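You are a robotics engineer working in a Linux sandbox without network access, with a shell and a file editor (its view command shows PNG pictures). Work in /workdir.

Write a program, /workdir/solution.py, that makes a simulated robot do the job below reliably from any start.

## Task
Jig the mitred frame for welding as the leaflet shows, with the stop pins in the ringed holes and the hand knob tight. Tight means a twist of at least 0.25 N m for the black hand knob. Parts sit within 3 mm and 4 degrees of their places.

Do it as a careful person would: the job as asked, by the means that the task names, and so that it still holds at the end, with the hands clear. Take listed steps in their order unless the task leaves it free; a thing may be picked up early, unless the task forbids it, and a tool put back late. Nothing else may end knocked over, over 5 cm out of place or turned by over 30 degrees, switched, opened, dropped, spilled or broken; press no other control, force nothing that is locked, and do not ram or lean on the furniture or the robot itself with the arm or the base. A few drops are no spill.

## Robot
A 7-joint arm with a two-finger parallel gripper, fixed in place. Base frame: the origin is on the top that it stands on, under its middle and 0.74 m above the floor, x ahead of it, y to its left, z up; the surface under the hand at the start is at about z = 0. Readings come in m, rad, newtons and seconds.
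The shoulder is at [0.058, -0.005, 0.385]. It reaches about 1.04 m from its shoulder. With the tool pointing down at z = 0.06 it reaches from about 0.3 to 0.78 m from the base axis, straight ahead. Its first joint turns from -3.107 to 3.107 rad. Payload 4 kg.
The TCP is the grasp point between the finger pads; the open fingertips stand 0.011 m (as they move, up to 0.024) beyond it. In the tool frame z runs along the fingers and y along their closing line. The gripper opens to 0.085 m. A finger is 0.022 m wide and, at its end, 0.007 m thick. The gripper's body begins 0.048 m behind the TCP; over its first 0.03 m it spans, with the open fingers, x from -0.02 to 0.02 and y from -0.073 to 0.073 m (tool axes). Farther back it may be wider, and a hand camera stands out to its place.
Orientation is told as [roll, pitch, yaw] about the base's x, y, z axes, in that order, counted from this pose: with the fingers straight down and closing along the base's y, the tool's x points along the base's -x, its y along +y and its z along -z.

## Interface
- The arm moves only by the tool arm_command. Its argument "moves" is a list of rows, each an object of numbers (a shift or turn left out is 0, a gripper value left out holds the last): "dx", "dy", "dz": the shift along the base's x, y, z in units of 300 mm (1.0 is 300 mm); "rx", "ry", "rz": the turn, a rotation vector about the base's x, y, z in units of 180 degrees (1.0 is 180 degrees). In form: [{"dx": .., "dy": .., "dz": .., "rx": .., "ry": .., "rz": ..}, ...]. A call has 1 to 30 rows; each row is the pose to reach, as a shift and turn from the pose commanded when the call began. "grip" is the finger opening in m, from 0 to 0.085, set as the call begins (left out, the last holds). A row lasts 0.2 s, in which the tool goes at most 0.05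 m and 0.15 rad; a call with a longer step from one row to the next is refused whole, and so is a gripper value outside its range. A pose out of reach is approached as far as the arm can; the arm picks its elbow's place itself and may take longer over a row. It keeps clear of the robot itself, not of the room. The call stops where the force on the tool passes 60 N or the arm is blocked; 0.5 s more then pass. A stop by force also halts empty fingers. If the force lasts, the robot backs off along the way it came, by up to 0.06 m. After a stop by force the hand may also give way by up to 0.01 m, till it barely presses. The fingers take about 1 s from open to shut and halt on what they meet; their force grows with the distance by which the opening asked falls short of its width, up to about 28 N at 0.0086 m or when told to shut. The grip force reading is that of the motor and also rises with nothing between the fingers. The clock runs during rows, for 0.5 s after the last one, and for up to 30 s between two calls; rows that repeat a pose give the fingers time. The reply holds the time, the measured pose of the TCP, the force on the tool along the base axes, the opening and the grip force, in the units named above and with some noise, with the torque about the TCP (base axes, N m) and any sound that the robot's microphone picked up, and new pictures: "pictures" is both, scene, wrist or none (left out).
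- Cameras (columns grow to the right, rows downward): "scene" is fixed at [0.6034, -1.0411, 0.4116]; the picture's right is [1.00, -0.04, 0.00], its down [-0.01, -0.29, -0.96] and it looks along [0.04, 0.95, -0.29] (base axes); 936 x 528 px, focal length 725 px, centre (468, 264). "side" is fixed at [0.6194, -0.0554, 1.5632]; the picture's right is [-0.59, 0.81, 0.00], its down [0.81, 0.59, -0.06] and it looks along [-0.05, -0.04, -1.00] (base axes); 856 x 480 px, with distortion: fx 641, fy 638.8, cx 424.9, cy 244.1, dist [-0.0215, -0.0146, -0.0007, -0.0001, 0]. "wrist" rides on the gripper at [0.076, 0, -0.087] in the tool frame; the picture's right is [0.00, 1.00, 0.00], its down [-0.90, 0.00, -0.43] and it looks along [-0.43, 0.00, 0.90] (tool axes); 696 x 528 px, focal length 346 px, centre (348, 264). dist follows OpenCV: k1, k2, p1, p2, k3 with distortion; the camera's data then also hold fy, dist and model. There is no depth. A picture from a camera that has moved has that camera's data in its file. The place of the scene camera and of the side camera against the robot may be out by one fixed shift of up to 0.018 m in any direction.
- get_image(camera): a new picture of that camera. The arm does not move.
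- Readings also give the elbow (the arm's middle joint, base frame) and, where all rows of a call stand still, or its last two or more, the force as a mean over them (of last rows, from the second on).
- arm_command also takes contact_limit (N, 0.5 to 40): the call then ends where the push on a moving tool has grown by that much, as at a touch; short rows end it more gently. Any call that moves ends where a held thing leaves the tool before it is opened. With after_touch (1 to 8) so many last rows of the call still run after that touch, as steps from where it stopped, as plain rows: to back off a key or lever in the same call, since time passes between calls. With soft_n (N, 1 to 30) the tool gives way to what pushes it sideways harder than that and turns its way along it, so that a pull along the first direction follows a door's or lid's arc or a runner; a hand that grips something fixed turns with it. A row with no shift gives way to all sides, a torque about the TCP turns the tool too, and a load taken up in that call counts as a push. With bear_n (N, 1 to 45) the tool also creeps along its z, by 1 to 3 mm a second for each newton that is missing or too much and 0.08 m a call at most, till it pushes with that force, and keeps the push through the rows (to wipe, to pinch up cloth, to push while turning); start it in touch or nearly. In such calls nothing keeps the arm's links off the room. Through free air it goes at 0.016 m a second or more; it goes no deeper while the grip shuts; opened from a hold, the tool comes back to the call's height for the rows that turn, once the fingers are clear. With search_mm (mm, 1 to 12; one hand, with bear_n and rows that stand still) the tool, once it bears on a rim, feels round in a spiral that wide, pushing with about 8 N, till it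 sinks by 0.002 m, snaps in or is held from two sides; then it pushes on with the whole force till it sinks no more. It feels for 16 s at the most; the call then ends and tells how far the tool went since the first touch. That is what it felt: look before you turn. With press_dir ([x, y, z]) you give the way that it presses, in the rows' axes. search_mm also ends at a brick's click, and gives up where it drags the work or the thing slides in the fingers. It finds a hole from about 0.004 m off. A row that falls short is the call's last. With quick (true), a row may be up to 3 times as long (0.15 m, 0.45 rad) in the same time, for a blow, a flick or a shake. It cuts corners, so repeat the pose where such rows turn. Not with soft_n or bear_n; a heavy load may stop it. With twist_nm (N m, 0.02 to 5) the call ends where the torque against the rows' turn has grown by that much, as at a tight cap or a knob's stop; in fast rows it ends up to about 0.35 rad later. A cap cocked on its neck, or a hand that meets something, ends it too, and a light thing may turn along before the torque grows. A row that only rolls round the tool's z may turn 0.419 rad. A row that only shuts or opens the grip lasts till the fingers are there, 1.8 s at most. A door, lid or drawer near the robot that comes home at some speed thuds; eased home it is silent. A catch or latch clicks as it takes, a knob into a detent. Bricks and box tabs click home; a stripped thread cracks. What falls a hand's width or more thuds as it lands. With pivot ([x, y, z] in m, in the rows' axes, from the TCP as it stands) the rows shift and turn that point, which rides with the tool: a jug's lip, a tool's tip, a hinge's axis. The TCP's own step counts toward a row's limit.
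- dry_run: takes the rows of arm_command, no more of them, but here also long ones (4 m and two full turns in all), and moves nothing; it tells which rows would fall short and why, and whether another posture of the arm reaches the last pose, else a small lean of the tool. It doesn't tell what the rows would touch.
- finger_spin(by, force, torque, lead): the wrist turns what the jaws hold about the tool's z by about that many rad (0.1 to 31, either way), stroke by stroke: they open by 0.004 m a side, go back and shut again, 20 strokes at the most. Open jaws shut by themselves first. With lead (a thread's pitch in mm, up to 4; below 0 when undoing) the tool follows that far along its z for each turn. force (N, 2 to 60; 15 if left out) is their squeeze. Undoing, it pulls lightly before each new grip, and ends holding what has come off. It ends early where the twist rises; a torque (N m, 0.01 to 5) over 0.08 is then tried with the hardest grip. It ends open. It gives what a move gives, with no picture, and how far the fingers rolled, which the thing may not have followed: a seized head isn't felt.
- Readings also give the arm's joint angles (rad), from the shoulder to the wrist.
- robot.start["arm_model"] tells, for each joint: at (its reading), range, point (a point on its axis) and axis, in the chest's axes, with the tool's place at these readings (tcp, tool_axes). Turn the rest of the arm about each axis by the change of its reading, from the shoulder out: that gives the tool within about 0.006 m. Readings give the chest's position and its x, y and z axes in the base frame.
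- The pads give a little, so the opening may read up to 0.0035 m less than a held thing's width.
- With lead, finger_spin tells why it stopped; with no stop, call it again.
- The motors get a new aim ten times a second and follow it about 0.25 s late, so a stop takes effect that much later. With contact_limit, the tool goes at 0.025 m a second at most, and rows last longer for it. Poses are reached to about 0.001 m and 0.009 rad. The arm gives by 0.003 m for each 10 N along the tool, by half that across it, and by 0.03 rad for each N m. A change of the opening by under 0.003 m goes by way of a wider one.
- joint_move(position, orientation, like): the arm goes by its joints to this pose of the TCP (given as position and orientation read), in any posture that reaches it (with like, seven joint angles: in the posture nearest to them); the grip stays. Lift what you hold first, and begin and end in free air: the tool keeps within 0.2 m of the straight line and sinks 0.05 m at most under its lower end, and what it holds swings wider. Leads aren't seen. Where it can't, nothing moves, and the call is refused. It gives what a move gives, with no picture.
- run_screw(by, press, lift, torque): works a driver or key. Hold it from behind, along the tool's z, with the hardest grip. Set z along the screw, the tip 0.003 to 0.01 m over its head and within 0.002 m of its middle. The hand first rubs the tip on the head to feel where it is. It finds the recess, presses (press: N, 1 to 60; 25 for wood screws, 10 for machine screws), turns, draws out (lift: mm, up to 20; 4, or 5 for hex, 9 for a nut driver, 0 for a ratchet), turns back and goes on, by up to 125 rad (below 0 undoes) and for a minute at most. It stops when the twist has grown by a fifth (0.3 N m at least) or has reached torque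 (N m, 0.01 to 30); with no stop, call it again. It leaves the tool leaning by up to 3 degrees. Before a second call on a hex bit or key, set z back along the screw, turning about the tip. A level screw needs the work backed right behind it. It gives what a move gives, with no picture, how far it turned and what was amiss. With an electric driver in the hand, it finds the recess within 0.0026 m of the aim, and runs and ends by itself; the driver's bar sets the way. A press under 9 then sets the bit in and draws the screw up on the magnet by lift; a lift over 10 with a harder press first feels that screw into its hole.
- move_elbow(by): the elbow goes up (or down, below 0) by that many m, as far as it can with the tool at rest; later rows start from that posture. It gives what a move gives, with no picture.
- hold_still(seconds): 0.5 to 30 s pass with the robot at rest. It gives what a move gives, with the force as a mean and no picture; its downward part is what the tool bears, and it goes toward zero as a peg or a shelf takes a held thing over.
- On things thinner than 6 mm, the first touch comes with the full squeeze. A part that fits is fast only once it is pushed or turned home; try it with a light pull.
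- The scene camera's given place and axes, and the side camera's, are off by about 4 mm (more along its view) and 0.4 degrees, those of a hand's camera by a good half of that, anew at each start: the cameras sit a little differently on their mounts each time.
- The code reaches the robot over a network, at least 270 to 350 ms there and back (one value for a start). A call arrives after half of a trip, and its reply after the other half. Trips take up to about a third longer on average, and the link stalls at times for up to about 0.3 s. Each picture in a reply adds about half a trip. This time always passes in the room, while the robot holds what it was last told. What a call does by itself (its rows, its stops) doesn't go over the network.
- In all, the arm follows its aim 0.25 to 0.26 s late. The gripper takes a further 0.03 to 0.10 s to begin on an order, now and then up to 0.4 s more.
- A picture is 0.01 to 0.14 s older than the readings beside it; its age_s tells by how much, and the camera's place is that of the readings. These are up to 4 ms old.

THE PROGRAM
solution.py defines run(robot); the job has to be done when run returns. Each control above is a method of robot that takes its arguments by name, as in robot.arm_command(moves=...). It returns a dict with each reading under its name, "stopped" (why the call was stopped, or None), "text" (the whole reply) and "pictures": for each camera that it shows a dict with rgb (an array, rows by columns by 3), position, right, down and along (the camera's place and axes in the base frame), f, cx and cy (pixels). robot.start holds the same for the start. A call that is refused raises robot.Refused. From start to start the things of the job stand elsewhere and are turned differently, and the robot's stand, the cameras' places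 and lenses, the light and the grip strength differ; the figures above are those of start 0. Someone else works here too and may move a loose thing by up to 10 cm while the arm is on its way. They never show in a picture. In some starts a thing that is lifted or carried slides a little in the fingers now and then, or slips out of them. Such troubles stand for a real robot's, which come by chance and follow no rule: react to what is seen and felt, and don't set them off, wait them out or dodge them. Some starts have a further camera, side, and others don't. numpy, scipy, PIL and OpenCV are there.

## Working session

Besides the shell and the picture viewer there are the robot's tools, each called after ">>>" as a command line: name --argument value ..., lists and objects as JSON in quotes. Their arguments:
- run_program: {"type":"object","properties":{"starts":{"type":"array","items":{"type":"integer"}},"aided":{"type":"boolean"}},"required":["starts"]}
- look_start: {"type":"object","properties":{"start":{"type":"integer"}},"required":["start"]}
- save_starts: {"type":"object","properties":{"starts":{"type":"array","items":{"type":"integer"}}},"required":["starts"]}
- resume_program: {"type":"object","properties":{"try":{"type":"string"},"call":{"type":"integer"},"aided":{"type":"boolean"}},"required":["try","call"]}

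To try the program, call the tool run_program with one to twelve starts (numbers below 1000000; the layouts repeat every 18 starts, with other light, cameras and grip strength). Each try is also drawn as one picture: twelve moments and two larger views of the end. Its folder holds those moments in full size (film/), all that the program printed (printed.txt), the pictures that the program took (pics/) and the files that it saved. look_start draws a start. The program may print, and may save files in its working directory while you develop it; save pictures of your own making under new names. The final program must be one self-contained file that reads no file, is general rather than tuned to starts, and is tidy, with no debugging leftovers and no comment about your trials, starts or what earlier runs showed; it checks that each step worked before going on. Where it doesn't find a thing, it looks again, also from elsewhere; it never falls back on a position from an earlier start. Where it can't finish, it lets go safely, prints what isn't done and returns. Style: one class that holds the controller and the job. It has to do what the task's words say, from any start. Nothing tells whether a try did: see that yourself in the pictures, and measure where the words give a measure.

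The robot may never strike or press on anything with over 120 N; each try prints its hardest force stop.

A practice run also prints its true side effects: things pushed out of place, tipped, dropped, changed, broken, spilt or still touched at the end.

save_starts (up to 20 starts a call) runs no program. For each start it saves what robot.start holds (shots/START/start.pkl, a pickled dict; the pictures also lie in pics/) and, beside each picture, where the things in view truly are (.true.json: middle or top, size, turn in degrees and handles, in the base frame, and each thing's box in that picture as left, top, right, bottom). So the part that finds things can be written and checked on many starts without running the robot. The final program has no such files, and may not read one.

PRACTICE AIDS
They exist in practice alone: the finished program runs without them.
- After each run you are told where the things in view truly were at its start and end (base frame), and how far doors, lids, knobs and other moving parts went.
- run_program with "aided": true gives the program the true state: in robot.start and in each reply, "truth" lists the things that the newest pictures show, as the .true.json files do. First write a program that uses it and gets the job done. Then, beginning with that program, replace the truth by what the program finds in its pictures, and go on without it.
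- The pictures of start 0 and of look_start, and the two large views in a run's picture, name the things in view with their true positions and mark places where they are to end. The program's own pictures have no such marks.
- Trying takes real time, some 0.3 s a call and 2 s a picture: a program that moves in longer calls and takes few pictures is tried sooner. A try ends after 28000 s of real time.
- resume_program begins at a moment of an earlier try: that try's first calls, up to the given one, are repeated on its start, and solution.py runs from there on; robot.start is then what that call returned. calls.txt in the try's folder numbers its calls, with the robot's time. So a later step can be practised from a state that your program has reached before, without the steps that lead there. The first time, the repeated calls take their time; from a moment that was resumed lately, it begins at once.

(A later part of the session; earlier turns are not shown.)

View /workdir/tmp/o.png

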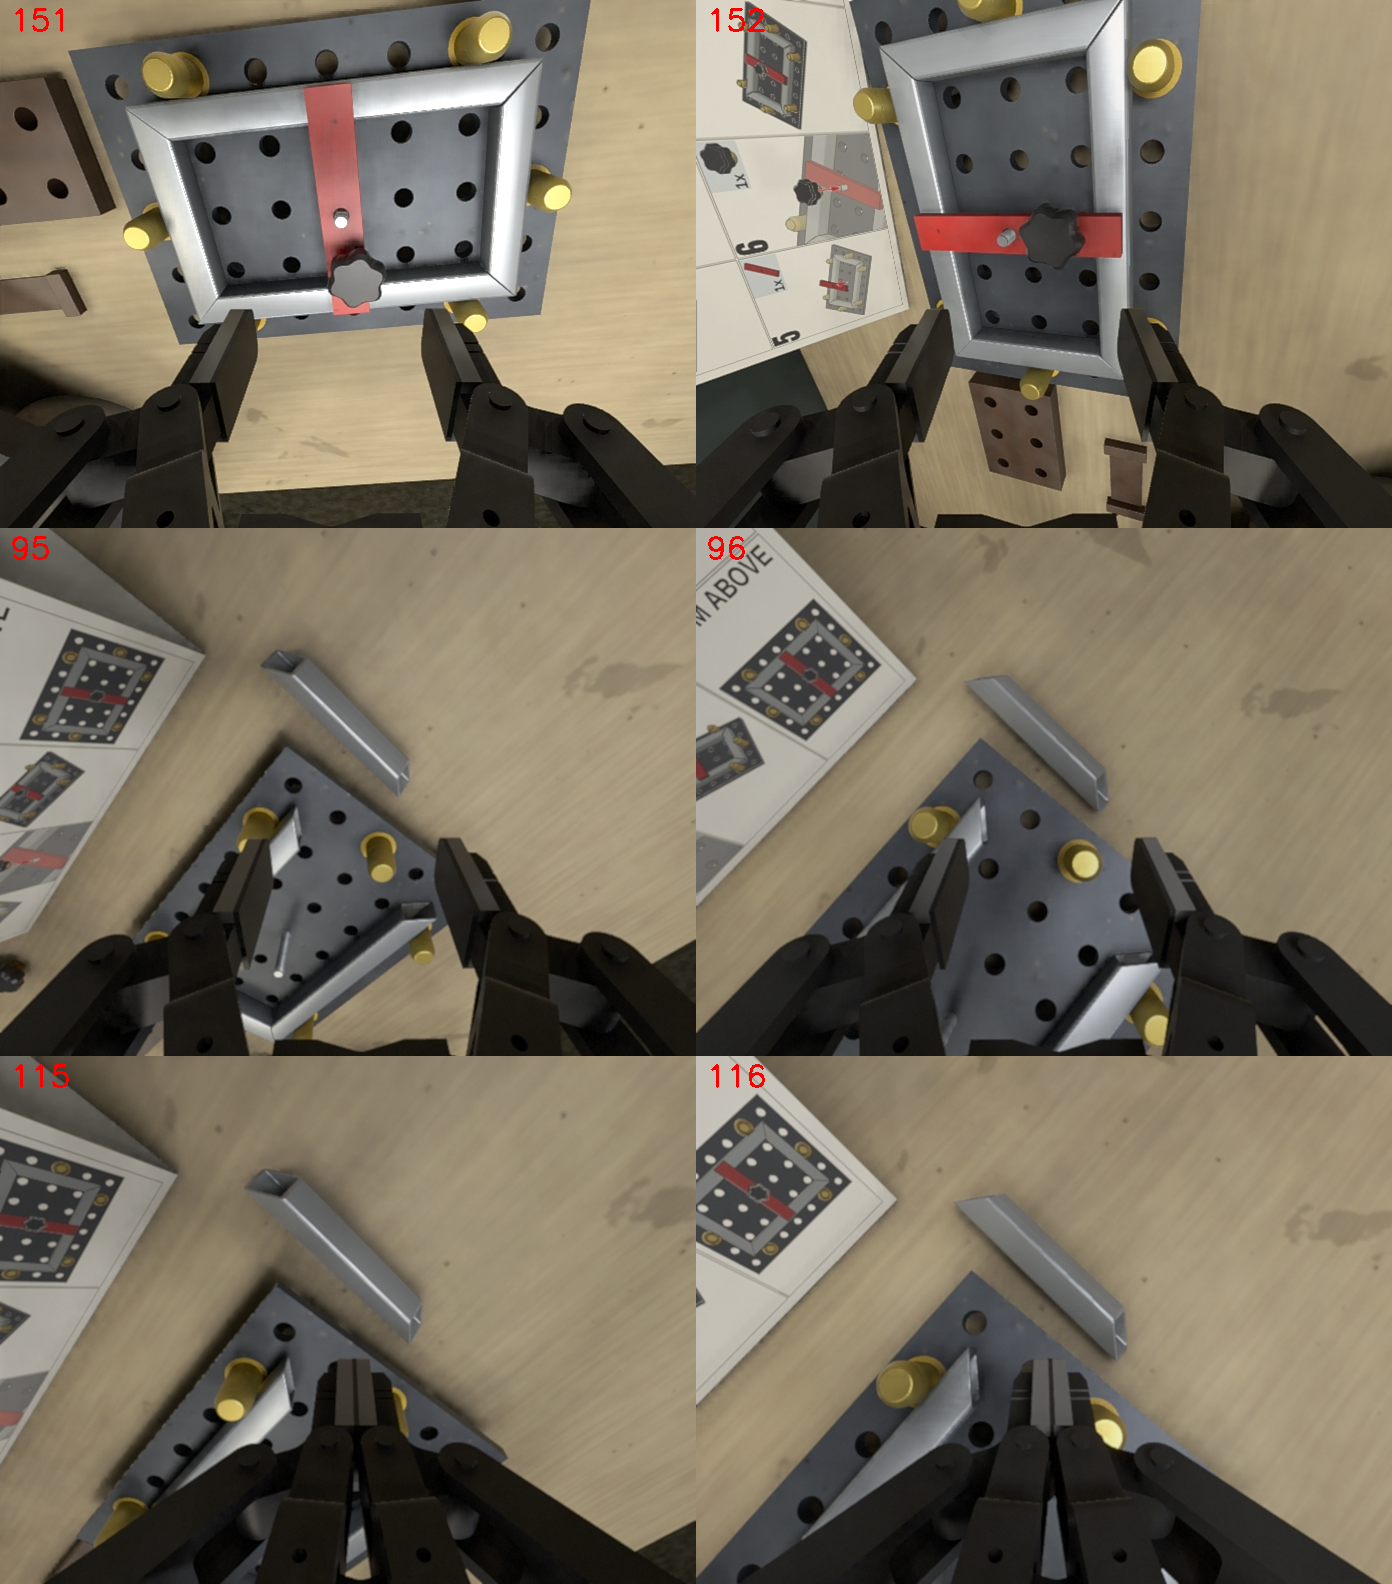

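```bash
cd /workdir; wc -l src/*; cat src/d_see.py
```

```text
  423 src/a_geometry.py
  274 src/b_vision.py
   37 src/c_class.py
  254 src/d_see.py
  144 src/e_move.py
  147 src/f_look.py
  562 src/g_job.py
 1841 total
    # ------------------------------------------------------------ seeing

    def located(self, without=None):
        """The parts that lie at a known place, bar one."""
        return [part for part in self.parts if part is not without and part is not self.held and not part.lost]

    def part_solids(self, without=None):
        return [solid for part in self.located(without) for solid in placed(part.pose, MODELS[part.kind].solids)]

    def solids(self, without=None):
        """All that is known to stand on the bench, bar one part."""
        return sum(self.fixtures.values(), []) + self.part_solids(without)

    def develop(self, view):
        """Give a view its camera pose, the mask of what the fingers leave clear, and its colour maps."""
        view.eye = view.hand @ self.mount
        view.clear = ~covered(view, placed(view.hand, finger_solids(view.opening)), 4)
        view.clear[[0, -1]] = view.clear[:, [0, -1]] = False
        plate = view.clear & covered(view, self.fixtures.get('plate', [])[:1], 0)
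        view.masks, view.maps = colour_maps(view.rgb, self.tint, plate)

    def find_plate(self, views):
        """Match the pattern of the ringed holes to the rings in the views."""
        centres = np.reshape([centre for view in views for centre in ring_centres(view, PLATE_TOP)], (-1, 2))
        best = 3.0
        for yaw in np.radians(np.arange(0, 180, 1.5) if len(centres) else []):
            pattern = RINGED_HOLES @ turn(Z * yaw)[:2, :2].T
            places = (centres[:, None] - pattern).reshape(-1, 2)
            misses = np.linalg.norm((places[:, None] + pattern)[:, :, None] - centres, axis=-1).min(-1)
            scores = np.exp(-(misses / 0.008) ** 2).sum(1)
            if scores.max() > best:
                best, pose = scores.max(), shift(*places[scores.argmax()], PLATE_TOP) @ turn(Z * yaw)
                self.plate = pose if pose[:2, 1] @ pose[:2, 3] > 0 else pose @ turn(Z * np.pi)
        if self.plate is None:
            raise Trouble('the plate was not found')

    def calibrate(self, views):
        """Refine the plate's pose and the camera's mounting together, on the rings."""
        spread, total = np.r_[0.01, 0.01, 0.002, 0.05, [0.002] * 3, [0.004] * 3], np.zeros(10)
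        rings, screens = MODELS['plate'].hulls, STAND + self.fixtures.get('leaflet', [])
        for reach in (0.004, 0.003, 0.002, 0.0015, 0.0015):
            rows, misses, grains = [], [], []
            for view in views:
                points, directions, miss, grain, _ = edges(view, rings, 'ring', self.plate, reach, screens)
                axes = view.eye[:3, :3]
                rows.append(np.c_[directions, np.cross(points - self.plate[:3, 3], directions)[:, 2],
                                  -directions @ axes, -np.cross(points - view.eye[:3, 3], directions) @ axes])
                misses.append(miss)
                grains.append(grain)
            step = robust_step(np.vstack(rows), np.hstack(misses), np.hstack(grains), reach, spread, total)
            total += step
            self.plate = moved(self.plate, np.r_[step[:3], 0, 0, step[3]])
            self.mount = self.mount @ shift(*step[4:7]) @ turn(step[7:])
            for view in views:
                view.eye = view.hand @ self.mount
        self.table = self.plate[2, 3] - PLATE_TOP
        self.fixtures['plate'] = placed(self.plate, MODELS['plate'].solids)

    def find_leaflet(self, views):
        """Find the leaflet, which leans behind the plate."""
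        bench = self.plate @ shift(z=-PLATE_TOP)
        ballots = [votes(view, 'pale', STAND + self.fixtures['plate'], []) for view in views]
        ticks = np.linspace(-1, 1, 6)
        inside = np.array([(0.198 * x, 0.14 * y, 0) for x in ticks for y in ticks])
        around = np.array([(0.225 * x, 0.167 * y, 0) for x in ticks for y in ticks if max(abs(x), abs(y)) == 1])
        places = np.array(list(product(np.arange(-0.5, 0.5, 0.015), np.arange(0.15, 0.5, 0.015), [0])))
        guesses = []
        for yaw in np.radians(np.arange(-30, 31, 4)):
            points = apply(turn(Z * yaw) @ LEAFLET_FACE, np.r_[inside, around])
            found = evidence(views, ballots, apply(bench, places[:, None] + points))
            scores = found[:, :len(inside)].mean(1) - found[:, len(inside):].mean(1)
            guesses.append((scores.max(), bench @ shift(*places[scores.argmax()]) @ turn(Z * yaw)))
        score, pose = max(guesses, key=lambda guess: guess[0])
        if score < 0.6:
            raise Trouble('the leaflet was not found')
        self.leaflet = fit(views, MODELS['leaflet'].hulls, 'pale', pose, LEVEL, 0.015, self.fixtures['plate'])[0]
        self.fixtures['leaflet'] = placed(self.leaflet, MODELS['leaflet'].solids)

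    def find_bench(self, views):
        """Outline the table top. A wall rises from its edge behind the leaflet."""
        grid = np.insert(lattice((-0.3, -1.2), (1.3, 1.2), 0.01), 2, self.table, -1)
        ballots = [votes(view, 'table', [], self.solids()) for view in views]
        wood = cv2.morphologyEx(np.uint8(evidence(views, ballots, grid) > 0.3), cv2.MORPH_OPEN, np.ones((3, 3)))
        bench = self.plate @ shift(z=-PLATE_TOP)
        under = distance(grid, placed(bench, [box((-0.25, -0.2, -0.01), (0.25, 0.2, 0.01))])) < 0
        labels = cv2.connectedComponents(wood | under)[1]
        top = grid[labels == labels[under][0]]
        self.bench = cv2.convexHull(np.float32(top[:, :2]))[:, 0]
        wall = apply(inverse(bench), top)[:, 1].max() - 0.01
        self.fixtures['wall'] = placed(bench, [box((-1.5, wall, 0), (1.5, wall + 0.3, 1.2))])

    def lookalikes(self, colour, without=None, rings=True):
        """What is known to have this colour, bar one part."""
        solids = [solid for part in self.located(without) if colour in (MODELS[part.kind].colour, 'black')
                  for solid in placed(part.pose, MODELS[part.kind].solids)]
        if rings and colour in ('brass', 'black'):
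            solids += placed(self.plate, [post(0.017, -0.001, 0, *hole) for hole in RINGED_HOLES])
        return solids

    def sifted(self, views, kind, without=None, rings=True):
        """The views less the places where a part would merge with a thing of its own colour. Tubes keep a dark seam."""
        if kind in TUBES:
            return views
        return [apart(view, self.lookalikes(MODELS[kind].colour, without, rings)) for view in views]

    def ballots(self, views, colour, raised=False):
        """The views' votes for a further thing of this colour; the look of what is already known doesn't count."""
        fixed = [solid for name, solids in self.fixtures.items() if name != 'wall' and not raised for solid in solids]
        screens = fixed + self.part_solids()
        lookalikes = self.lookalikes(colour) + self.fixtures['leaflet'] + (STAND if raised else [])
        lookalikes += [] if colour in ('brass', 'red') else fixed
        mask = 'knob' if colour == 'black' else 'bright' if colour == 'steel' and raised else colour
        return [votes(view, mask, lookalikes, screens) for view in views]

    def measure_flat(self, views, kind, pose, screens):
        """Fit a part without changing its height or tilt."""
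        shape = shape_at(kind, pose)
        pose, share, seen = fit(views, shape.hulls, shape.colour, pose, LEVEL, 0.005, screens)
        return by_mitres(views, kind, pose, screens) if kind in TUBES else pose, share, seen

    def grounded(self, kind, pose):
        """The nearest pose in which a part lies flat on something."""
        flat, floors = levelled(kind, pose), MODELS[kind].floors
        if distance(np.r_[pose[:2, 3], self.table + RACK_TOP / 2], self.fixtures.get('rack', [])) < 0:
            floors += (RACK_TOP,)
        lowest = apply(flat, MODELS[kind].skin)[:, 2].min() - self.table
        return shift(z=min(floors, key=lambda z: abs(z - lowest)) - lowest) @ flat

    def sunk(self, kind, pose):
        return apply(pose, MODELS[kind].skin)[:, 2].min() < self.table - 0.005

    def measure(self, views, kind, pose, screens, reach=0.007):
        """Fit a part as lying flat on what is under it, unless a tilted pose suits the pictures clearly better."""
        shape = shape_at(kind, pose)
        if tumbled(kind, pose):
            free, kept = (fit(views, shape.hulls + [HUB], ('black', 'black', 'hub'), pose, spread, reach, screens)
                          for spread in (FREE, LEVEL))
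            return free if free[1] > kept[1] + 0.15 and not self.sunk(kind, free[0]) else kept
        spread = PITCHED if kind in TUBES else FREE
        free = fit(views, shape.hulls, shape.colour, pose, spread, reach, screens, pose[:3, :3])
        flat = self.measure_flat(views, kind, self.grounded(kind, free[0]), screens)
        tilted = np.ptp(apply(free[0], shape.core) - apply(levelled(kind, free[0]), shape.core), axis=0).max() > 0.004
        better = flat[1] < 0.7 and free[1] > flat[1] + (0.15 if tilted else 0.3)
        return free if better and not self.sunk(kind, free[0]) else flat

    def shows_mitres(self, tube, views):
        """Whether a tube's mitres show where they should, or can't as both ends butt against other tubes."""
        mitres = MODELS[tube.kind].hulls
        return (distance(apply(tube.pose, mitres[0]), self.part_solids(tube)).max() < 0.012
                or end_share(views, mitres, tube.pose, self.solids(tube)) > 0.55)

    def refit_tube(self, tube, views):
        """Fit a tube anew from many starts, also as lying on its side."""
        mitres, screens, fits = MODELS[tube.kind].hulls, self.solids(tube), []
        self.noted3(end_share(views, mitres, tube.pose, screens))  #dev
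        looks = [(mitres, spin) for spin in spins(2)]
        looks += [([face(mitres[0][:, 0].max() - cut, 0.0113, 0.0123)], np.eye(4)) for cut in (0, 0.0226)]
        lies = [(self.grounded(tube.kind, tube.pose), LEVEL)]
        lies += [(tube.pose @ turn(Y * pitch), PITCHED) for pitch in (0, 0.2, -0.2)]
        for (hulls, spin), (lie, spread), slide in product(looks, lies, np.linspace(-0.036, 0.036, 7)):
            start = lie @ shift(slide) @ spin
            pose, share, _ = fit(views, hulls, 'steel', start, spread, 0.007, screens, start[:3, :3])
            if not self.sunk(tube.kind, pose):
                merit = share + 0.5 * end_share(views, hulls, pose, screens) + 0.1 * (spread is LEVEL)
                fits.append((merit + 0.04 * (hulls is mitres), pose, hulls is not mitres))
        (_, tube.pose, tube.on_side), tube.slot = max(fits, key=lambda one: one[0]), None
        if not tube.on_side:
            tube.slot = self.slot_of(tube.kind, tube.pose)

    def lacking(self, kind):
        return MODELS[kind].count - sum(part.kind == kind for part in self.parts)

    def admits(self, kind, pose):
        """Whether the model lacks a part of this kind and has room for it at this pose."""
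        core = apply(pose, MODELS[kind].core)
        taken = (distance(core, self.solids()) < 0) | blocked(pose[:3, 3] + Z, core, STAND)
        return self.lacking(kind) > 0 and taken.mean() < 0.3

    def candidates(self, views, kind, near):
        """Rough poses at which the votes suggest a part: on the table, the plate, the frame or the rack."""
        areas = [(self.bench, [0.0]),
                 (rectangle(self.plate, 0.196, 0.14), [z for z in MODELS[kind].floors if z >= PLATE_TOP])]
        areas += [(rectangle(pose, *half[:2] + 0.03), [RACK_TOP]) for pose, half, _ in self.fixtures.get('rack', ())]
        ballots = [self.ballots(views, MODELS[kind].colour, raised) for raised in (False, True)]
        for area, floors in areas:
            for floor, (size, heights, rests) in product(floors, RESTS[kind]):
                places = footprints(views, ballots[floor > 0], size, np.add(heights, self.table + floor), area, near)
                places = (place for place in places if distance(place[:3, 3] + 0.08 * Z, STAND) > 0)
                for place, rest in product(islice(places, self.lacking(kind) + (2 if kind == 'knob' else 3)), rests):
                    yield shift(z=self.table + floor) @ place @ rest

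    def seek(self, views, near=None, guesses=()):
        """Add to the model the parts that it lacks and that the views show, anywhere or near a place."""
        for kind in filter(self.lacking, PARTS):
            shape, screens, finds = MODELS[kind], self.solids(), []
            ballots, sifted = self.ballots(views, shape.colour), self.sifted(views, kind)
            starts = [guess.pose for guess in guesses if guess.kind == kind] + list(self.candidates(views, kind, near))
            slots = [self.slot_pose(kind, slot) for slot in self.open_slots(kind)]
            starts += [pose for pose in slots if self.support(views, kind, pose)[0] > 0.8]
            beyond = shape.core.mean(0) + np.outer((-1, 1), X * np.ptp(shape.core[:, 0]) * 0.85)
            for start in starts:
                pose, share, seen = self.measure(sifted, kind, start, screens)
                share *= min(seen, 1)
                overrun = np.maximum(evidence(views, ballots, apply(pose, beyond)), 0).mean() * (kind != 'pin')
                finds.append((share * self.support(views, kind, pose)[0] - 0.6 * overrun, pose))
            for merit, pose in sorted(finds, key=lambda find: -find[0]):
                if merit > (0.4 if kind == 'knob' else 0.35) and self.admits(kind, pose):
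                    share, seen = self.support(self.sifted(views, kind, rings=False), kind, pose)
                    if share > 0.75 and seen > 0.4:
                        self.parts.append(SimpleNamespace(kind=kind, pose=pose, slot=self.slot_of(kind, pose),
                                                          lost=False, put_off=False, on_side=False))
                        self.parts[-1].share = merit  #dev
        for part in self.parts:
            if part.kind == 'bridge' and 0.013 < part.pose[2, 3] - self.table < 0.021 and part.pose[2, 2] > 0.99:
                self.fixtures.setdefault('cradle', placed(part.pose, CRADLE))

    def support(self, views, kind, pose, without=None):
        """The share of a part's visible core that has its colour at this pose, and how many views' worth is visible."""
        def hits(colour, core, own=()):
            core, screens, found = apply(pose, core), self.solids(without) + placed(pose, own), []
            for view in views:
                pixels = project(view, core)[0]
                visible = sample(view.clear, pixels) & ~blocked(view.eye[:3, 3], core, screens)
                found += list(sample(view.masks[colour], pixels)[visible])
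            return found

        shape = shape_at(kind, pose)
        found = hits(shape.colour, shape.core, shape.solids[1:] if tumbled(kind, pose) else ())
        hub = hits('hub', lathe((0.0075, -0.012), (0.0075, -0.007)), shape.solids[:1]) if tumbled(kind, pose) else []
        return min(np.mean(found or 0), np.mean(hub + [True] * 10)), len(found) / len(shape.core)

    def find_rack(self, views):
        """Find the brown block that the pins are kept in."""
        shape, ballots = MODELS['rack'], self.ballots(views, 'brown')
        for place in islice(footprints(views, ballots, (0.165, 0.11), [RACK_TOP], self.bench, cell=0.005), 3):
            pose, share, _ = fit(views, shape.hulls, 'brown', shift(z=self.table) @ place, LEVEL, 0.012, self.solids())
            if share > 0.35:
                self.fixtures['rack'] = placed(pose, shape.solids)
                return

    def find_clutter(self, views):
        """Box whatever else lies on the table, so that it is left alone."""
        grid = np.insert(lattice(self.bench.min(0), self.bench.max(0), 0.004), 2, self.table + 0.008, -1)
        ballots = [votes(view, 'table', [], STAND) for view in views]
        other = ((evidence(views, ballots, grid) < -0.9) & (inset(self.bench, grid) > 0.03)
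                 & (distance(grid, self.solids()) > 0.05))
        count, labels = cv2.connectedComponents(cv2.morphologyEx(np.uint8(other), cv2.MORPH_OPEN, np.ones((3, 3))))
        self.fixtures['clutter'] = []
        for blob in (grid[labels == label] for label in range(1, count)):
            centre, size, angle = cv2.minAreaRect(np.float32(blob[:, :2]))
            if len(blob) > 40 and max(size) < 0.2:
                pose = shift(*centre, self.table + 0.011) @ turn(Z * np.radians(angle))
                self.fixtures['clutter'].append((pose, np.r_[np.divide(size, 2) + 0.004, 0.011], 0.0))
```

```bash
cd /workdir; cat src/a_geometry.py src/c_class.py
```

```text
"""Jig a mitred frame for welding: six stop pins, four tubes, the clamp bridge and the hand knob.

Everything is found with the wrist camera by fitting the outlines of the known parts. Poses are
4 x 4 matrices in the base frame, lengths are in metres. A solid is (pose, half sizes, corner radius).
"""
from contextlib import suppress
from functools import lru_cache
from itertools import islice, product
from operator import itemgetter
from types import SimpleNamespace

import cv2
import numpy as np
from scipy.ndimage import binary_fill_holes, map_coordinates
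from scipy.optimize import minimize
from scipy.spatial.transform import Rotation

X, Y, Z = np.eye(3)


# ---------------------------------------------------------------- geometry

def frame(axes=np.eye(3), origin=(0, 0, 0)):
    pose = np.eye(4)
    pose[:3, :3], pose[:3, 3] = axes, origin
    return pose


def shift(x=0.0, y=0.0, z=0.0):
    return frame(origin=(x, y, z))


def turn(vector):
    return frame(cv2.Rodrigues(np.asarray(vector, float))[0])


def inverse(pose):
    return frame(pose[:3, :3].T, -pose[:3, :3].T @ pose[:3, 3])


def apply(pose, points):
    return points @ pose[:3, :3].T + pose[:3, 3]


def spins(count):
    return [turn(Z * angle) for angle in np.linspace(0, 2 * np.pi, count, endpoint=False)]


def unit(vector):
    return vector / (np.linalg.norm(vector, axis=-1, keepdims=True) + 1e-12)


def difference(start, end):
    """The shift and the rotation vector, in base axes, that take one pose to the other."""
    return np.r_[end[:3, 3] - start[:3, 3], Rotation.from_matrix(end[:3, :3] @ start[:3, :3].T).as_rotvec()]


def moved(pose, step):
    """The pose after a shift and a turn about its own origin, both in base axes."""
    return frame(turn(step[3:])[:3, :3] @ pose[:3, :3], pose[:3, 3] + step[:3])


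def tilt_between(a, b):
    """The shortest rotation vector that takes direction a to direction b."""
    axis = np.cross(a, b)
    return unit(axis) * np.arctan2(np.linalg.norm(axis), a @ b)


def ranked(costs):
    """The flat indices of the finite costs, least first."""
    return np.argsort(costs, None)[:np.isfinite(costs).sum()]


def heading(vector):
    return np.arctan2(vector[1], vector[0])


def box(low, high, round_=False):
    half = np.abs(np.subtract(high, low)) / 2
    return shift(*np.add(low, high) / 2), half, half[0] if round_ else 0.0


def post(radius, low, high, x=0.0, y=0.0):
    return box((x - radius, y - radius, low), (x + radius, y + radius, high), True)


def placed(pose, solids):
    return [(pose @ own, half, radius) for own, half, radius in solids]


def skin(solids, spacing):
    """Points all over the surfaces of the solids."""
    points = []
    for pose, half, radius in solids:
        ticks = [np.linspace(-h, h, int(np.ceil(2 * h / spacing)) + 1) for h in half]
        grid = np.stack(np.meshgrid(*ticks), -1).reshape(-1, 3)
        grid = grid[np.isclose(np.abs(grid), half).any(1)]
        if radius:
            grid[:, :2] *= radius / np.maximum(np.hypot(grid[:, :1], grid[:, 1:2]), radius)
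        points.append(apply(pose, grid))
    return np.vstack(points)


def distance(points, solids):
    """The signed distance from each point to the nearest of the solids."""
    nearest = np.full(points.shape[:-1], np.inf)
    for pose, half, radius in solids:
        x, y, z = np.moveaxis(np.abs((points - pose[:3, 3]) @ pose[:3, :3]) - half + (radius, radius, 0), -1, 0)
        side = np.hypot(np.maximum(x, 0), np.maximum(y, 0)) + np.minimum(np.maximum(x, y), 0) - radius
        gap = np.hypot(np.maximum(side, 0), np.maximum(z, 0)) + np.minimum(np.maximum(side, z), 0)
        nearest = np.minimum(nearest, gap)
    return nearest


def clearance(points, solids, floor, enough=0.03):
    """The least room, counted up to enough, that points keep beyond their own margins from the solids and the floor."""
    points, margins = points[:, :3], points[:, 3]
    least = min(enough, np.min(points[:, 2] - floor - margins))
    low, high = points.min(0), points.max(0)
    for solid in solids:
        centre, extent = solid[0][:3, 3], np.abs(solid[0][:3, :3]) @ solid[1] + max(least, 0) + margins.max()
        if (centre + extent > low).all() and (centre - extent < high).all():
            near = np.flatnonzero(points[:, 2] < centre[2] + extent[2])
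            near = near[(np.abs(points[near, :2] - centre[:2]) < extent[:2]).all(1)]
            least = np.min(distance(points[near], [solid]) - margins[near], initial=least)
    return least


def rough_room(tools, opening, solids, floor):
    """The room that a sparse sample of the hand keeps from the solids and the floor, at each of many near poses."""
    points = hand_skin(round(opening, 3))
    points = points[points[:, 2] > -0.12][::13]
    cloud = points[:, :3] @ tools[:, :3, :3].transpose(0, 2, 1) + tools[:, None, :3, 3]
    near = [solid for solid in solids if distance(tools[:, :3, 3], [solid]).min() < 0.1]
    return (np.minimum(distance(cloud, near), cloud[..., 2] - floor) - points[:, 3]).min(1)


def blocked(eye, points, solids):
    """Which points are hidden from the eye by one of the solids."""
    hidden = np.zeros(len(points), bool)
    for pose, half, _ in solids:
        start = apply(inverse(pose), eye)
        ray = apply(inverse(pose), points) - start + 1e-12
        a, b = (-half - start) / ray, (half - start) / ray
        enter, leave = np.minimum(a, b).max(1), np.maximum(a, b).min(1)
        hidden |= (enter < leave) & (enter < 0.995) & (leave > 0)
    return hidden


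def lathe(*profile):
    """The corner points of a convex body of revolution, from (radius, height) pairs."""
    angles = np.linspace(0, 2 * np.pi, 32, endpoint=False)
    return np.array([(r * np.cos(a), r * np.sin(a), z) for r, z in profile for a in angles])


def lobes(first):
    """The corner points of every other lobe of the knob's star-shaped head, from that angle on."""
    angles = np.radians(np.add.outer((0, 120, 240), np.linspace(-30, 30, 9)).ravel() + first)
    rim = (0.0197 + 0.0017 * np.cos(6 * angles)) * np.exp(1j * angles)
    return np.array([(scale * point.real, scale * point.imag, z) for point in rim
                     for scale, z in ((0.95, 0.0005), (1, 0.003), (1, 0.012), (0.94, 0.014))])


def face(x, y, z):
    """The corners of a level rectangle at height z."""
    return np.array(list(product((-x, x), (-y, y), [z])))


def mitred(length):
    """The top face of a tube, whose long side faces +y. Its other faces mirror the table and show poorly."""
    return np.array([(end * (length / 2 - 0.0125 + y), y, 0.0123) for y in (-0.0113, 0.0113) for end in (-1, 1)])


# ---------------------------------------------------------------- the robot and the parts

SHOULDER = np.array([0.06, 0.0, 0.385])
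UPPER_ARM, FOREARM, WRIST_TO_TCP = 0.4212, 0.3144, 0.3095
DOWN = np.diag([-1.0, 1.0, -1.0, 1.0])
OUTWARD = DOWN @ turn(Z * np.pi)
STAND = [box((-0.095, -0.127, 0.065), (0.118, 0.218, 0.101)), post(0.12, 0.0, 0.065),
         post(0.05, 0.1, 0.44, x=0.06), post(0.045, 0.1, 0.115, -0.055, 0.173), post(0.027, 0.1, 1.0, -0.055, 0.173)]
PADS = shift(z=0.012)


def fingertip(opening):
    """How far the fingertips stand beyond the TCP."""
    return float(np.interp(opening, (0.025, 0.05, 0.07, 0.085), (0.024, 0.0212, 0.0165, 0.011)))


def finger_solids(opening):
    """The pads and the links that carry them, in the tool frame."""
    tip, pad = fingertip(opening), opening / 2
    inner, outer = np.array([pad + 0.0073, tip - 0.0435]), np.array([pad + 0.0253, tip - 0.051])
    knee = np.array([0.0553, -0.0636]) + np.array([0.0087, -0.0239]) * opening / 0.085
    solids = [box((-0.011, pad, tip - 0.005), (0.011, pad + 0.007, tip)),
              box((-0.011, pad, tip - 0.038), (0.011, pad + 0.0135, tip - 0.005))]
    for start, end, wide in ((inner, outer, 0.0135), (inner, (0.0127, -0.077), 0.0195),
                             (outer, knee, 0.0135), (knee, (0.0306, -0.0836), 0.0135)):
        link = shift(0, *start) @ turn(X * heading(end - start))
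        solids += placed(link, [box((-wide, -0.006, -0.007), (wide, np.hypot(*(end - start)) + 0.006, 0.007))])
    return solids + placed(turn(Z * np.pi), solids) + [box((-0.02, -0.037, -0.078), (0.02, 0.037, -0.048))]


HAND_BODY = [box((-0.038, -0.045, -0.1), (0.038, 0.045, -0.078)), post(0.046, -0.33, -0.1),
             box((-0.056, -0.019, -0.119), (-0.033, 0.019, -0.079)), box((0.035, -0.022, -0.118), (0.1, 0.022, -0.08)),
             box((0.035, -0.046, -0.162), (0.077, 0.046, -0.14))]


@lru_cache(maxsize=32)
def hand_skin(opening):
    """Points on the hand in the tool frame, each with the room that it should keep as a fourth value."""
    points = np.r_[skin(finger_solids(opening)[:2], 0.005), skin(finger_solids(opening)[6:8], 0.005),
                   skin(finger_solids(opening), 0.012), skin(HAND_BODY, 0.018)]
    return np.c_[points, np.clip(-0.1 * points[:, 2], 0, 0.009)]


def polar(tools):
    """Tool poses as the arm feels them: the wrist's azimuth and radius about the shoulder, the TCP's
    height, the sines of the tool's lean outward and sideways, and its roll from camera outward."""
    along, facing = tools[..., :3, 2], tools[..., :3, 0]
    wrist = tools[..., :3, 3] - WRIST_TO_TCP * along - SHOULDER
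    facing = facing + (along - Z) * facing[..., 2:] / (1.000001 - along[..., 2:])
    wrist, lean, facing = (v[..., 0] + 1j * v[..., 1] for v in (wrist, along, facing))
    lean = np.where(along[..., 2] < 0, lean * np.abs(wrist) / wrist, 1)
    roll = np.angle(facing / wrist)
    return np.stack([np.angle(wrist), np.abs(wrist), tools[..., 2, 3], lean.real, lean.imag, roll], -1)


def from_polar(azimuth, radius, height, out, side, roll):
    lean = tilt_between(-Z, np.array([out, side, -np.sqrt(1 - out ** 2 - side ** 2)]))
    return (shift(*SHOULDER[:2]) @ turn(Z * azimuth) @ shift(radius + WRIST_TO_TCP * out, WRIST_TO_TCP * side, height)
            @ turn(lean) @ turn(Z * roll) @ OUTWARD)


def strain(tools):
    """How awkward tool poses are for the arm with its elbow up; infinite where it can't take them."""
    _, radius, height, out, side, roll = np.moveaxis(polar(tools), -1, 0)
    lean = np.minimum(np.hypot(out, side), 1)
    down = np.sqrt(1 - lean ** 2)
    rise = height + WRIST_TO_TCP * down - SHOULDER[2]
    reach = np.hypot(radius, rise)
    slope = np.arctan2(rise, radius) - np.arccos(
        np.clip((FOREARM ** 2 + reach ** 2 - UPPER_ARM ** 2) / (2 * FOREARM * reach), -1, 1))
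    straight = out * np.cos(slope) - down * np.sin(slope)
    spare = np.minimum(np.minimum(0.727 - reach, reach - 0.252), radius - 0.2)
    able = (spare > 0) & (np.abs(roll) < 2.85) & (lean < 0.8) & (straight > -0.3)
    return np.where(able, lean + 0.015 * roll ** 4 + 0.5 * np.exp(-np.abs(spare) / 0.012), np.inf)


def effort(start, end):
    """The length of a move; a turn of 3 rad takes as long as a shift of 1 m."""
    step = difference(start, end)
    return max(np.linalg.norm(step[:3]), np.linalg.norm(step[3:]) / 3)


def leg(start, end, stride, eased=False):
    """The poses, at most a stride apart, that lead from one polar place to another."""
    rough = [from_polar(*place) for place in np.linspace(start, end, 7)]
    length = 6 * max(map(effort, rough, rough[1:]))
    shares = np.linspace(0, 1, 2 + int(length * (1.5 if eased else 1) / stride))[1:]
    return [from_polar(*(start + (end - start) * (t * t * (3 - 2 * t) if eased else t))) for t in shares]


PLATE_TOP, RACK_TOP = 0.042, 0.024
FLOORS = (0.0, PLATE_TOP, PLATE_TOP + 0.025)
RINGED_HOLES = np.array([(-0.1, 0.1), (0.1, 0.1), (0.15, 0.0), (-0.15, 0.0), (-0.1, -0.1), (0.1, -0.1)])
LEAFLET_FACE = shift(0, -0.021, 0.1325) @ turn(X * np.radians(60))


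def model(colour, hulls, solids, count=1, floors=FLOORS[:2]):
    """A kind of thing: its colour, the convex pieces of its outline, its solids and the heights it may stand at."""
    core = np.linspace(hulls[0].mean(0), hulls[0], 10)[1:-1].reshape(-1, 3)
    return SimpleNamespace(colour=colour, hulls=hulls, solids=solids, skin=skin(solids, 0.006), core=core,
                           count=count, floors=floors)


MODELS = {
    'plate': model('ring', [lathe((0.0165, 0.0)) + (x, y, 0) for x, y in RINGED_HOLES],
                   [box((-0.175, -0.125, -0.0125), (0.175, 0.125, 0)), post(0.004, 0, 0.049)]
                   + [post(0.016, -PLATE_TOP, 0, x, y) for x in (-0.15, 0.15) for y in (-0.1, 0.1)]),
    'rack': model('brown', [face(0.0825, 0.055, RACK_TOP)], [box((-0.0825, -0.055, 0), (0.0825, 0.055, RACK_TOP))]),
    'leaflet': model('pale', [apply(LEAFLET_FACE, face(0.21, 0.152, 0))],
                     placed(LEAFLET_FACE, [box((-0.212, -0.155, -0.12), (0.212, 0.155, 0.002))])),
    'pin': model('brass', [lathe((0.0125, -0.01), (0.0125, 0.024), (0.009, 0.03)),
                           lathe((0.0058, -0.03), (0.0077, -0.0283), (0.0077, -0.01))],
                 [post(0.0125, -0.01, 0.03), post(0.0078, -0.03, -0.01)], 6, (0.0, 0.004, RACK_TOP, PLATE_TOP)),
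    'long': model('steel', [mitred(0.273)], [box((-0.124, -0.0125, -0.0125), (0.124, 0.0125, 0.0125)),
                                            box((-0.135, 0.004, -0.0125), (0.135, 0.0125, 0.0125))], 2, FLOORS),
    'short': model('steel', [mitred(0.173)], [box((-0.074, -0.0125, -0.0125), (0.074, 0.0125, 0.0125)),
                                             box((-0.085, 0.004, -0.0125), (0.085, 0.0125, 0.0125))], 2, FLOORS),
    'bridge': model('red', [face(0.084, 0.015, 0.005)], [box((-0.084, -0.015, -0.005), (0.084, 0.015, 0.005))],
                    floors=(0.012, *FLOORS)),
    'knob': model('black', [lobes(0), lobes(60)], [post(0.0215, 0, 0.014), post(0.01, -0.014, 0)]),
}
HUB = lathe((0.01, -0.014), (0.01, 0))
ON_EDGE = {up: model('red', [face(0.084, 0.005, 0.015 if up else -0.015)[:, [0, 2, 1]]], MODELS['bridge'].solids)
           for up in (True, False)}
CRADLE = [box((-0.058, -0.019, -0.017), (0.058, 0.019, -0.011))] + [
    box((x - 0.009, -0.024, -0.017), (x + 0.009, 0.024, -0.005)) for x in (-0.05, 0.05)]

# The ways in which a thing rests: its footprint, two heights that it fills, and its possible poses there.
EITHER_WAY = [shift(z=0.0125), shift(z=0.0125) @ turn(Z * np.pi)]
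RESTS = {
    'pin': [((0.025, 0.025), (0.03, 0.05), [shift(z=0.03)]),
            ((0.025, 0.025), (0.008, 0.03), [shift(z=0.01), shift(z=0.03) @ turn(X * np.pi)]),
            ((0.055, 0.022), (0.009, 0.016), [pose @ turn(Y * np.pi / 2) for pose in EITHER_WAY])],
    'long': [((0.25, 0.025), (0.0245,), EITHER_WAY)],
    'short': [((0.15, 0.025), (0.0245,), EITHER_WAY)],
    'bridge': [((0.168, 0.03), (0.0215,), [shift(z=0.017)]), ((0.168, 0.03), (0.0095,), [shift(z=0.005)]),
               ((0.168, 0.01), (0.0295,), [shift(z=0.015) @ turn(X * np.pi / 2)])],
    'knob': [((0.038, 0.038), (0.024,), [shift(z=0.014) @ spin for spin in spins(18)[:3]]
              + [spin @ shift(-0.005, 0, height) @ turn(Y * np.radians(tilt)) @ spins(12)[1]
                 for spin in spins(12) for tilt, height in ((55, 0.016), (90, 0.0195))]),
             ((0.038, 0.038), (0.011,), [shift(z=0.014) @ turn(X * np.pi) @ spin for spin in spins(18)[:3]])],
}
PARTS = ('pin', 'long', 'short', 'bridge', 'knob')
TUBES = ('long', 'short')
SEEN_IN_HAND = ('pin', 'bridge')
LEVEL = (0.02, 0.02, 1e-5, 1e-4, 1e-4, 0.2)
FREE = (0.02, 0.02, 0.004, 0.15, 0.15, 0.2)
PITCHED = (0.02, 0.02, 0.004, 0.002, 0.15, 0.2)
IN_HAND = (0.003, 0.0002, 0.002, 0.002, 0.08, 0.002)
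SAGGING = (0.0003, 0.0003, 0.01, 0.005, 0.005, 0.002)


def tumbled(kind, pose):
    """Whether this is the knob tipped onto its rim or lying on its head."""
    return kind == 'knob' and pose[2, 2] < 0.8


def levelled(kind, pose):
    """The pose turned to the nearest way of resting on a level top."""
    up = pose[2, :3]
    if kind == 'pin' and abs(up[2]) < 0.7:
        return frame(turn(Z * heading(pose[:3, 2]))[:3, :3] @ turn(Y * np.pi / 2)[:3, :3], pose[:3, 3])
    axis = 1 if kind == 'bridge' and abs(up[1]) > abs(up[2]) else 2
    return moved(pose, np.r_[0, 0, 0, tilt_between(pose[:3, axis] * np.sign(up[axis]), Z)])


def shape_at(kind, pose):
    """The model of a part at this pose: a bridge that stands on its edge shows its narrow face."""
    return ON_EDGE[pose[2, 1] > 0] if kind == 'bridge' and abs(pose[2, 1]) > 0.7 else MODELS[kind]


def grips(width, points, pitches, depths, rolls={0: 0}, bases=(np.eye(4),)):
    """Ways to hold a part: (tool pose in the part's frame, width held, the open fingers' gap to it, how poor it is).

    The choices come as {value: cost}; depth is how far the held point lies beyond the TCP.
    """
    return [(shift(*point) @ base @ turn(X * np.radians(roll)) @ turn(Y * np.radians(pitch)) @ OUTWARD
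             @ shift(z=-depth), width, gap, points[point] + pitches[pitch] + depths[depth] + rolls[roll] + GAPS[gap])
            for point, base, pitch, depth, roll, gap in product(points, bases, pitches, depths, rolls, GAPS)]


def both_ways(costs):
    return {sign * value: cost for value, cost in costs.items() for sign in (1, -1)}


def along(axis, costs):
    return {tuple(axis * place): cost for place, cost in costs.items()}


def handling(ways, turns, rests, slots, slot_turns, way_in, leeway=(0.003, 0.003, 0.003), play=0.003):
    """How a kind of part is gripped and fitted.

    turns are those that leave it looking the same, and rests the ways to set it down. way_in lists the
    (outward, up) offsets from its slot by which it is brought in; from the last of them it goes straight
    down. leeway is how far it may sit from its slot, and play how far the opening may be from the width held.
    """
    tools, widths, gaps, costs = map(np.array, zip(*ways))
    return SimpleNamespace(tools=tools, widths=widths, openings=np.round(widths + 2 * gaps, 3), costs=costs,
                           turns=np.array(turns), rests=rests, slots=slots, slot_turns=slot_turns, way_in=way_in,
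                           leeway=np.array(leeway), play=play)


GAPS = {0.009: 0, 0.006: 0.15, 0.0035: 0.6}
PITCHES = both_ways({0: 0, 7: 0.02, 14: 0.04, 21: 0.06, 28: 0.1, 35: 0.2})
ROLLS = both_ways({0: 0, 6: 0.35, 12: 0.8})
STEEP = both_ways({45: 0.3, 60: 0.3, 75: 0.25, 90: 0.2, 105: 0.25, 120: 0.3, 135: 0.3})
SIDEWAYS = [turn(X * np.pi / 2), turn(-X * np.pi / 2)]
HANDLING = {
    'pin': handling(
        grips(0.025, along(Z, {0.012: 0, 0.021: 0.25, 0.002: 0.4, -0.005: 0.7}), {**PITCHES, **STEEP},
              {0.01: 0, 0.017: 0.2, 0.021: 0.4})
        + grips(0.0155, along(Z, {-0.023: 1.2}), STEEP, {0.017: 0, 0.021: 0.2})
        + grips(0.06, along(X, both_ways({0: 1.0, 0.007: 1.4})), both_ways({0: 0, 20: 0.1}),
                {0.013: 0, 0.016: 0.2}, ROLLS, SIDEWAYS),
        spins(24), [shift(z=0.03), shift(z=0.0125) @ turn(Y * np.pi / 2)],
        [shift(x, y, 0.01) for x, y in RINGED_HOLES], spins(16), [(0, 0.04), (0, 0.023)]),
    'long': handling(
        grips(0.025, along(X, both_ways({0: 0, 0.012: 0.15, 0.024: 0.4})), PITCHES,
              {0.0165: 0, 0.02: 0.2}, bases=spins(2)),
        spins(1), [shift(z=0.0125)], [spin @ shift(0, 0.075, 0.0125) for spin in spins(2)], spins(1),
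        [(-0.003, 0.054), (-0.002, 0.005), (0, 0.003)], (0.0011, 0.0012, 0.003)),
    'short': handling(
        grips(0.025, along(X, both_ways({0.03: 0, 0.038: 0.3, 0.015: 0.5, 0: 0.5})), PITCHES,
              {0.0165: 0, 0.02: 0.2}, bases=spins(2)),
        spins(1), [shift(z=0.0125)], [spin @ shift(0, 0.1247, 0.0125) for spin in spins(4)[1::2]], spins(1),
        [(0, 0.054), (0, 0.044)], (0.0014, 0.0014, 0.003)),
    'bridge': handling(
        grips(0.03, along(X, both_ways({0: 0.1, 0.012: 0, 0.024: 0.05, 0.032: 0.3})), PITCHES,
              {0.0175: 0, 0.02: 0.2, 0.0225: 0.6}, ROLLS)
        + grips(0.01, along(X, both_ways({0: 0.1, 0.015: 0.1, 0.03: 0.3})), PITCHES,
                {0.025: 0, 0.029: 0.3}, bases=SIDEWAYS),
        spins(2), [shift(z=0.005), shift(z=0.0152) @ turn(X * np.radians(55))],
        [spins(4)[1] @ shift(z=0.03)], spins(2), [(0, 0.04), (0, 0.027)]),
    'knob': handling(
        grips(0.041, along(Z, {0.007: 0}), PITCHES, {0.014: 0, 0.019: 0.2, 0.0215: 0.7}, ROLLS)
        + grips(0.041, along(Z, {0.007: 0.3, 0.003: 0.4}), STEEP, {0.014: 0, 0.018: 0.2, 0.0215: 0.4}),
        spins(24), [shift(z=0.014), shift(z=0.0205) @ turn(Y * np.pi / 2)],
        [spins(4)[1] @ shift(z=0.058)], spins(2), [(0, 0.022), (0, 0.008)], play=0.006),
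}
KNOB_HOME = 0.049
STAND_OFF = 0.055
RELEASE = 0.012
SET_DOWN = [(0, 0.03), (0, 0.006)]
STANCES = np.array([frame(from_polar(0, 0, 0, *stance)[:3, :3]) for stance in
                    product(np.linspace(-0.6, 0.75, 19), np.linspace(-0.4, 0.4, 5), np.radians(range(-150, 151, 15)))])
# The ways to scan the bench: azimuths in degrees, and the radius, height and lean of the way out and the way back.
SCANS = [((-64, -32, 0, 32, 64), ((0.305, 0.375, 0.0), (0.33, 0.35, 0.57))),
         ((-48, -16, 16, 48), ((0.42, 0.375, -0.15), (0.46, 0.375, 0.45)))]
TRIES, STEPS = 7, 80


class Trouble(Exception):
    """A step didn't go as planned."""


class FrameJigger:
    """Drives the arm, keeps a model of the bench, and does the job."""

    def __init__(self, robot):
        self.robot = robot
        self.reading = robot.start
        picture = robot.start['pictures']['wrist']
        axes = Rotation.from_matrix(np.column_stack([picture[k] for k in ('right', 'down', 'along')]))
        self.mount = inverse(self.pose) @ frame(axes.as_matrix(), picture['position'])
        self.tint = None
        self.plate = None
        self.table = 0.0
        self.fixtures = {'stand': STAND}
        self.parts = []
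        self.counted = 0
        self.failures = []
        self.pushed = []
        self.doubts = []
        self.held = None
        self.hold = None
        self.width = None
        self.engaged = False
        self.scans = 0
        self.nudges = 0

    noted = noted2 = noted3 = lambda *a: None  #dev
    @property
    def pose(self):
        """The measured pose of the TCP."""
        axes = Rotation.from_euler('xyz', self.reading['orientation']).as_matrix()
        return frame(axes, self.reading['position']) @ DOWN
```

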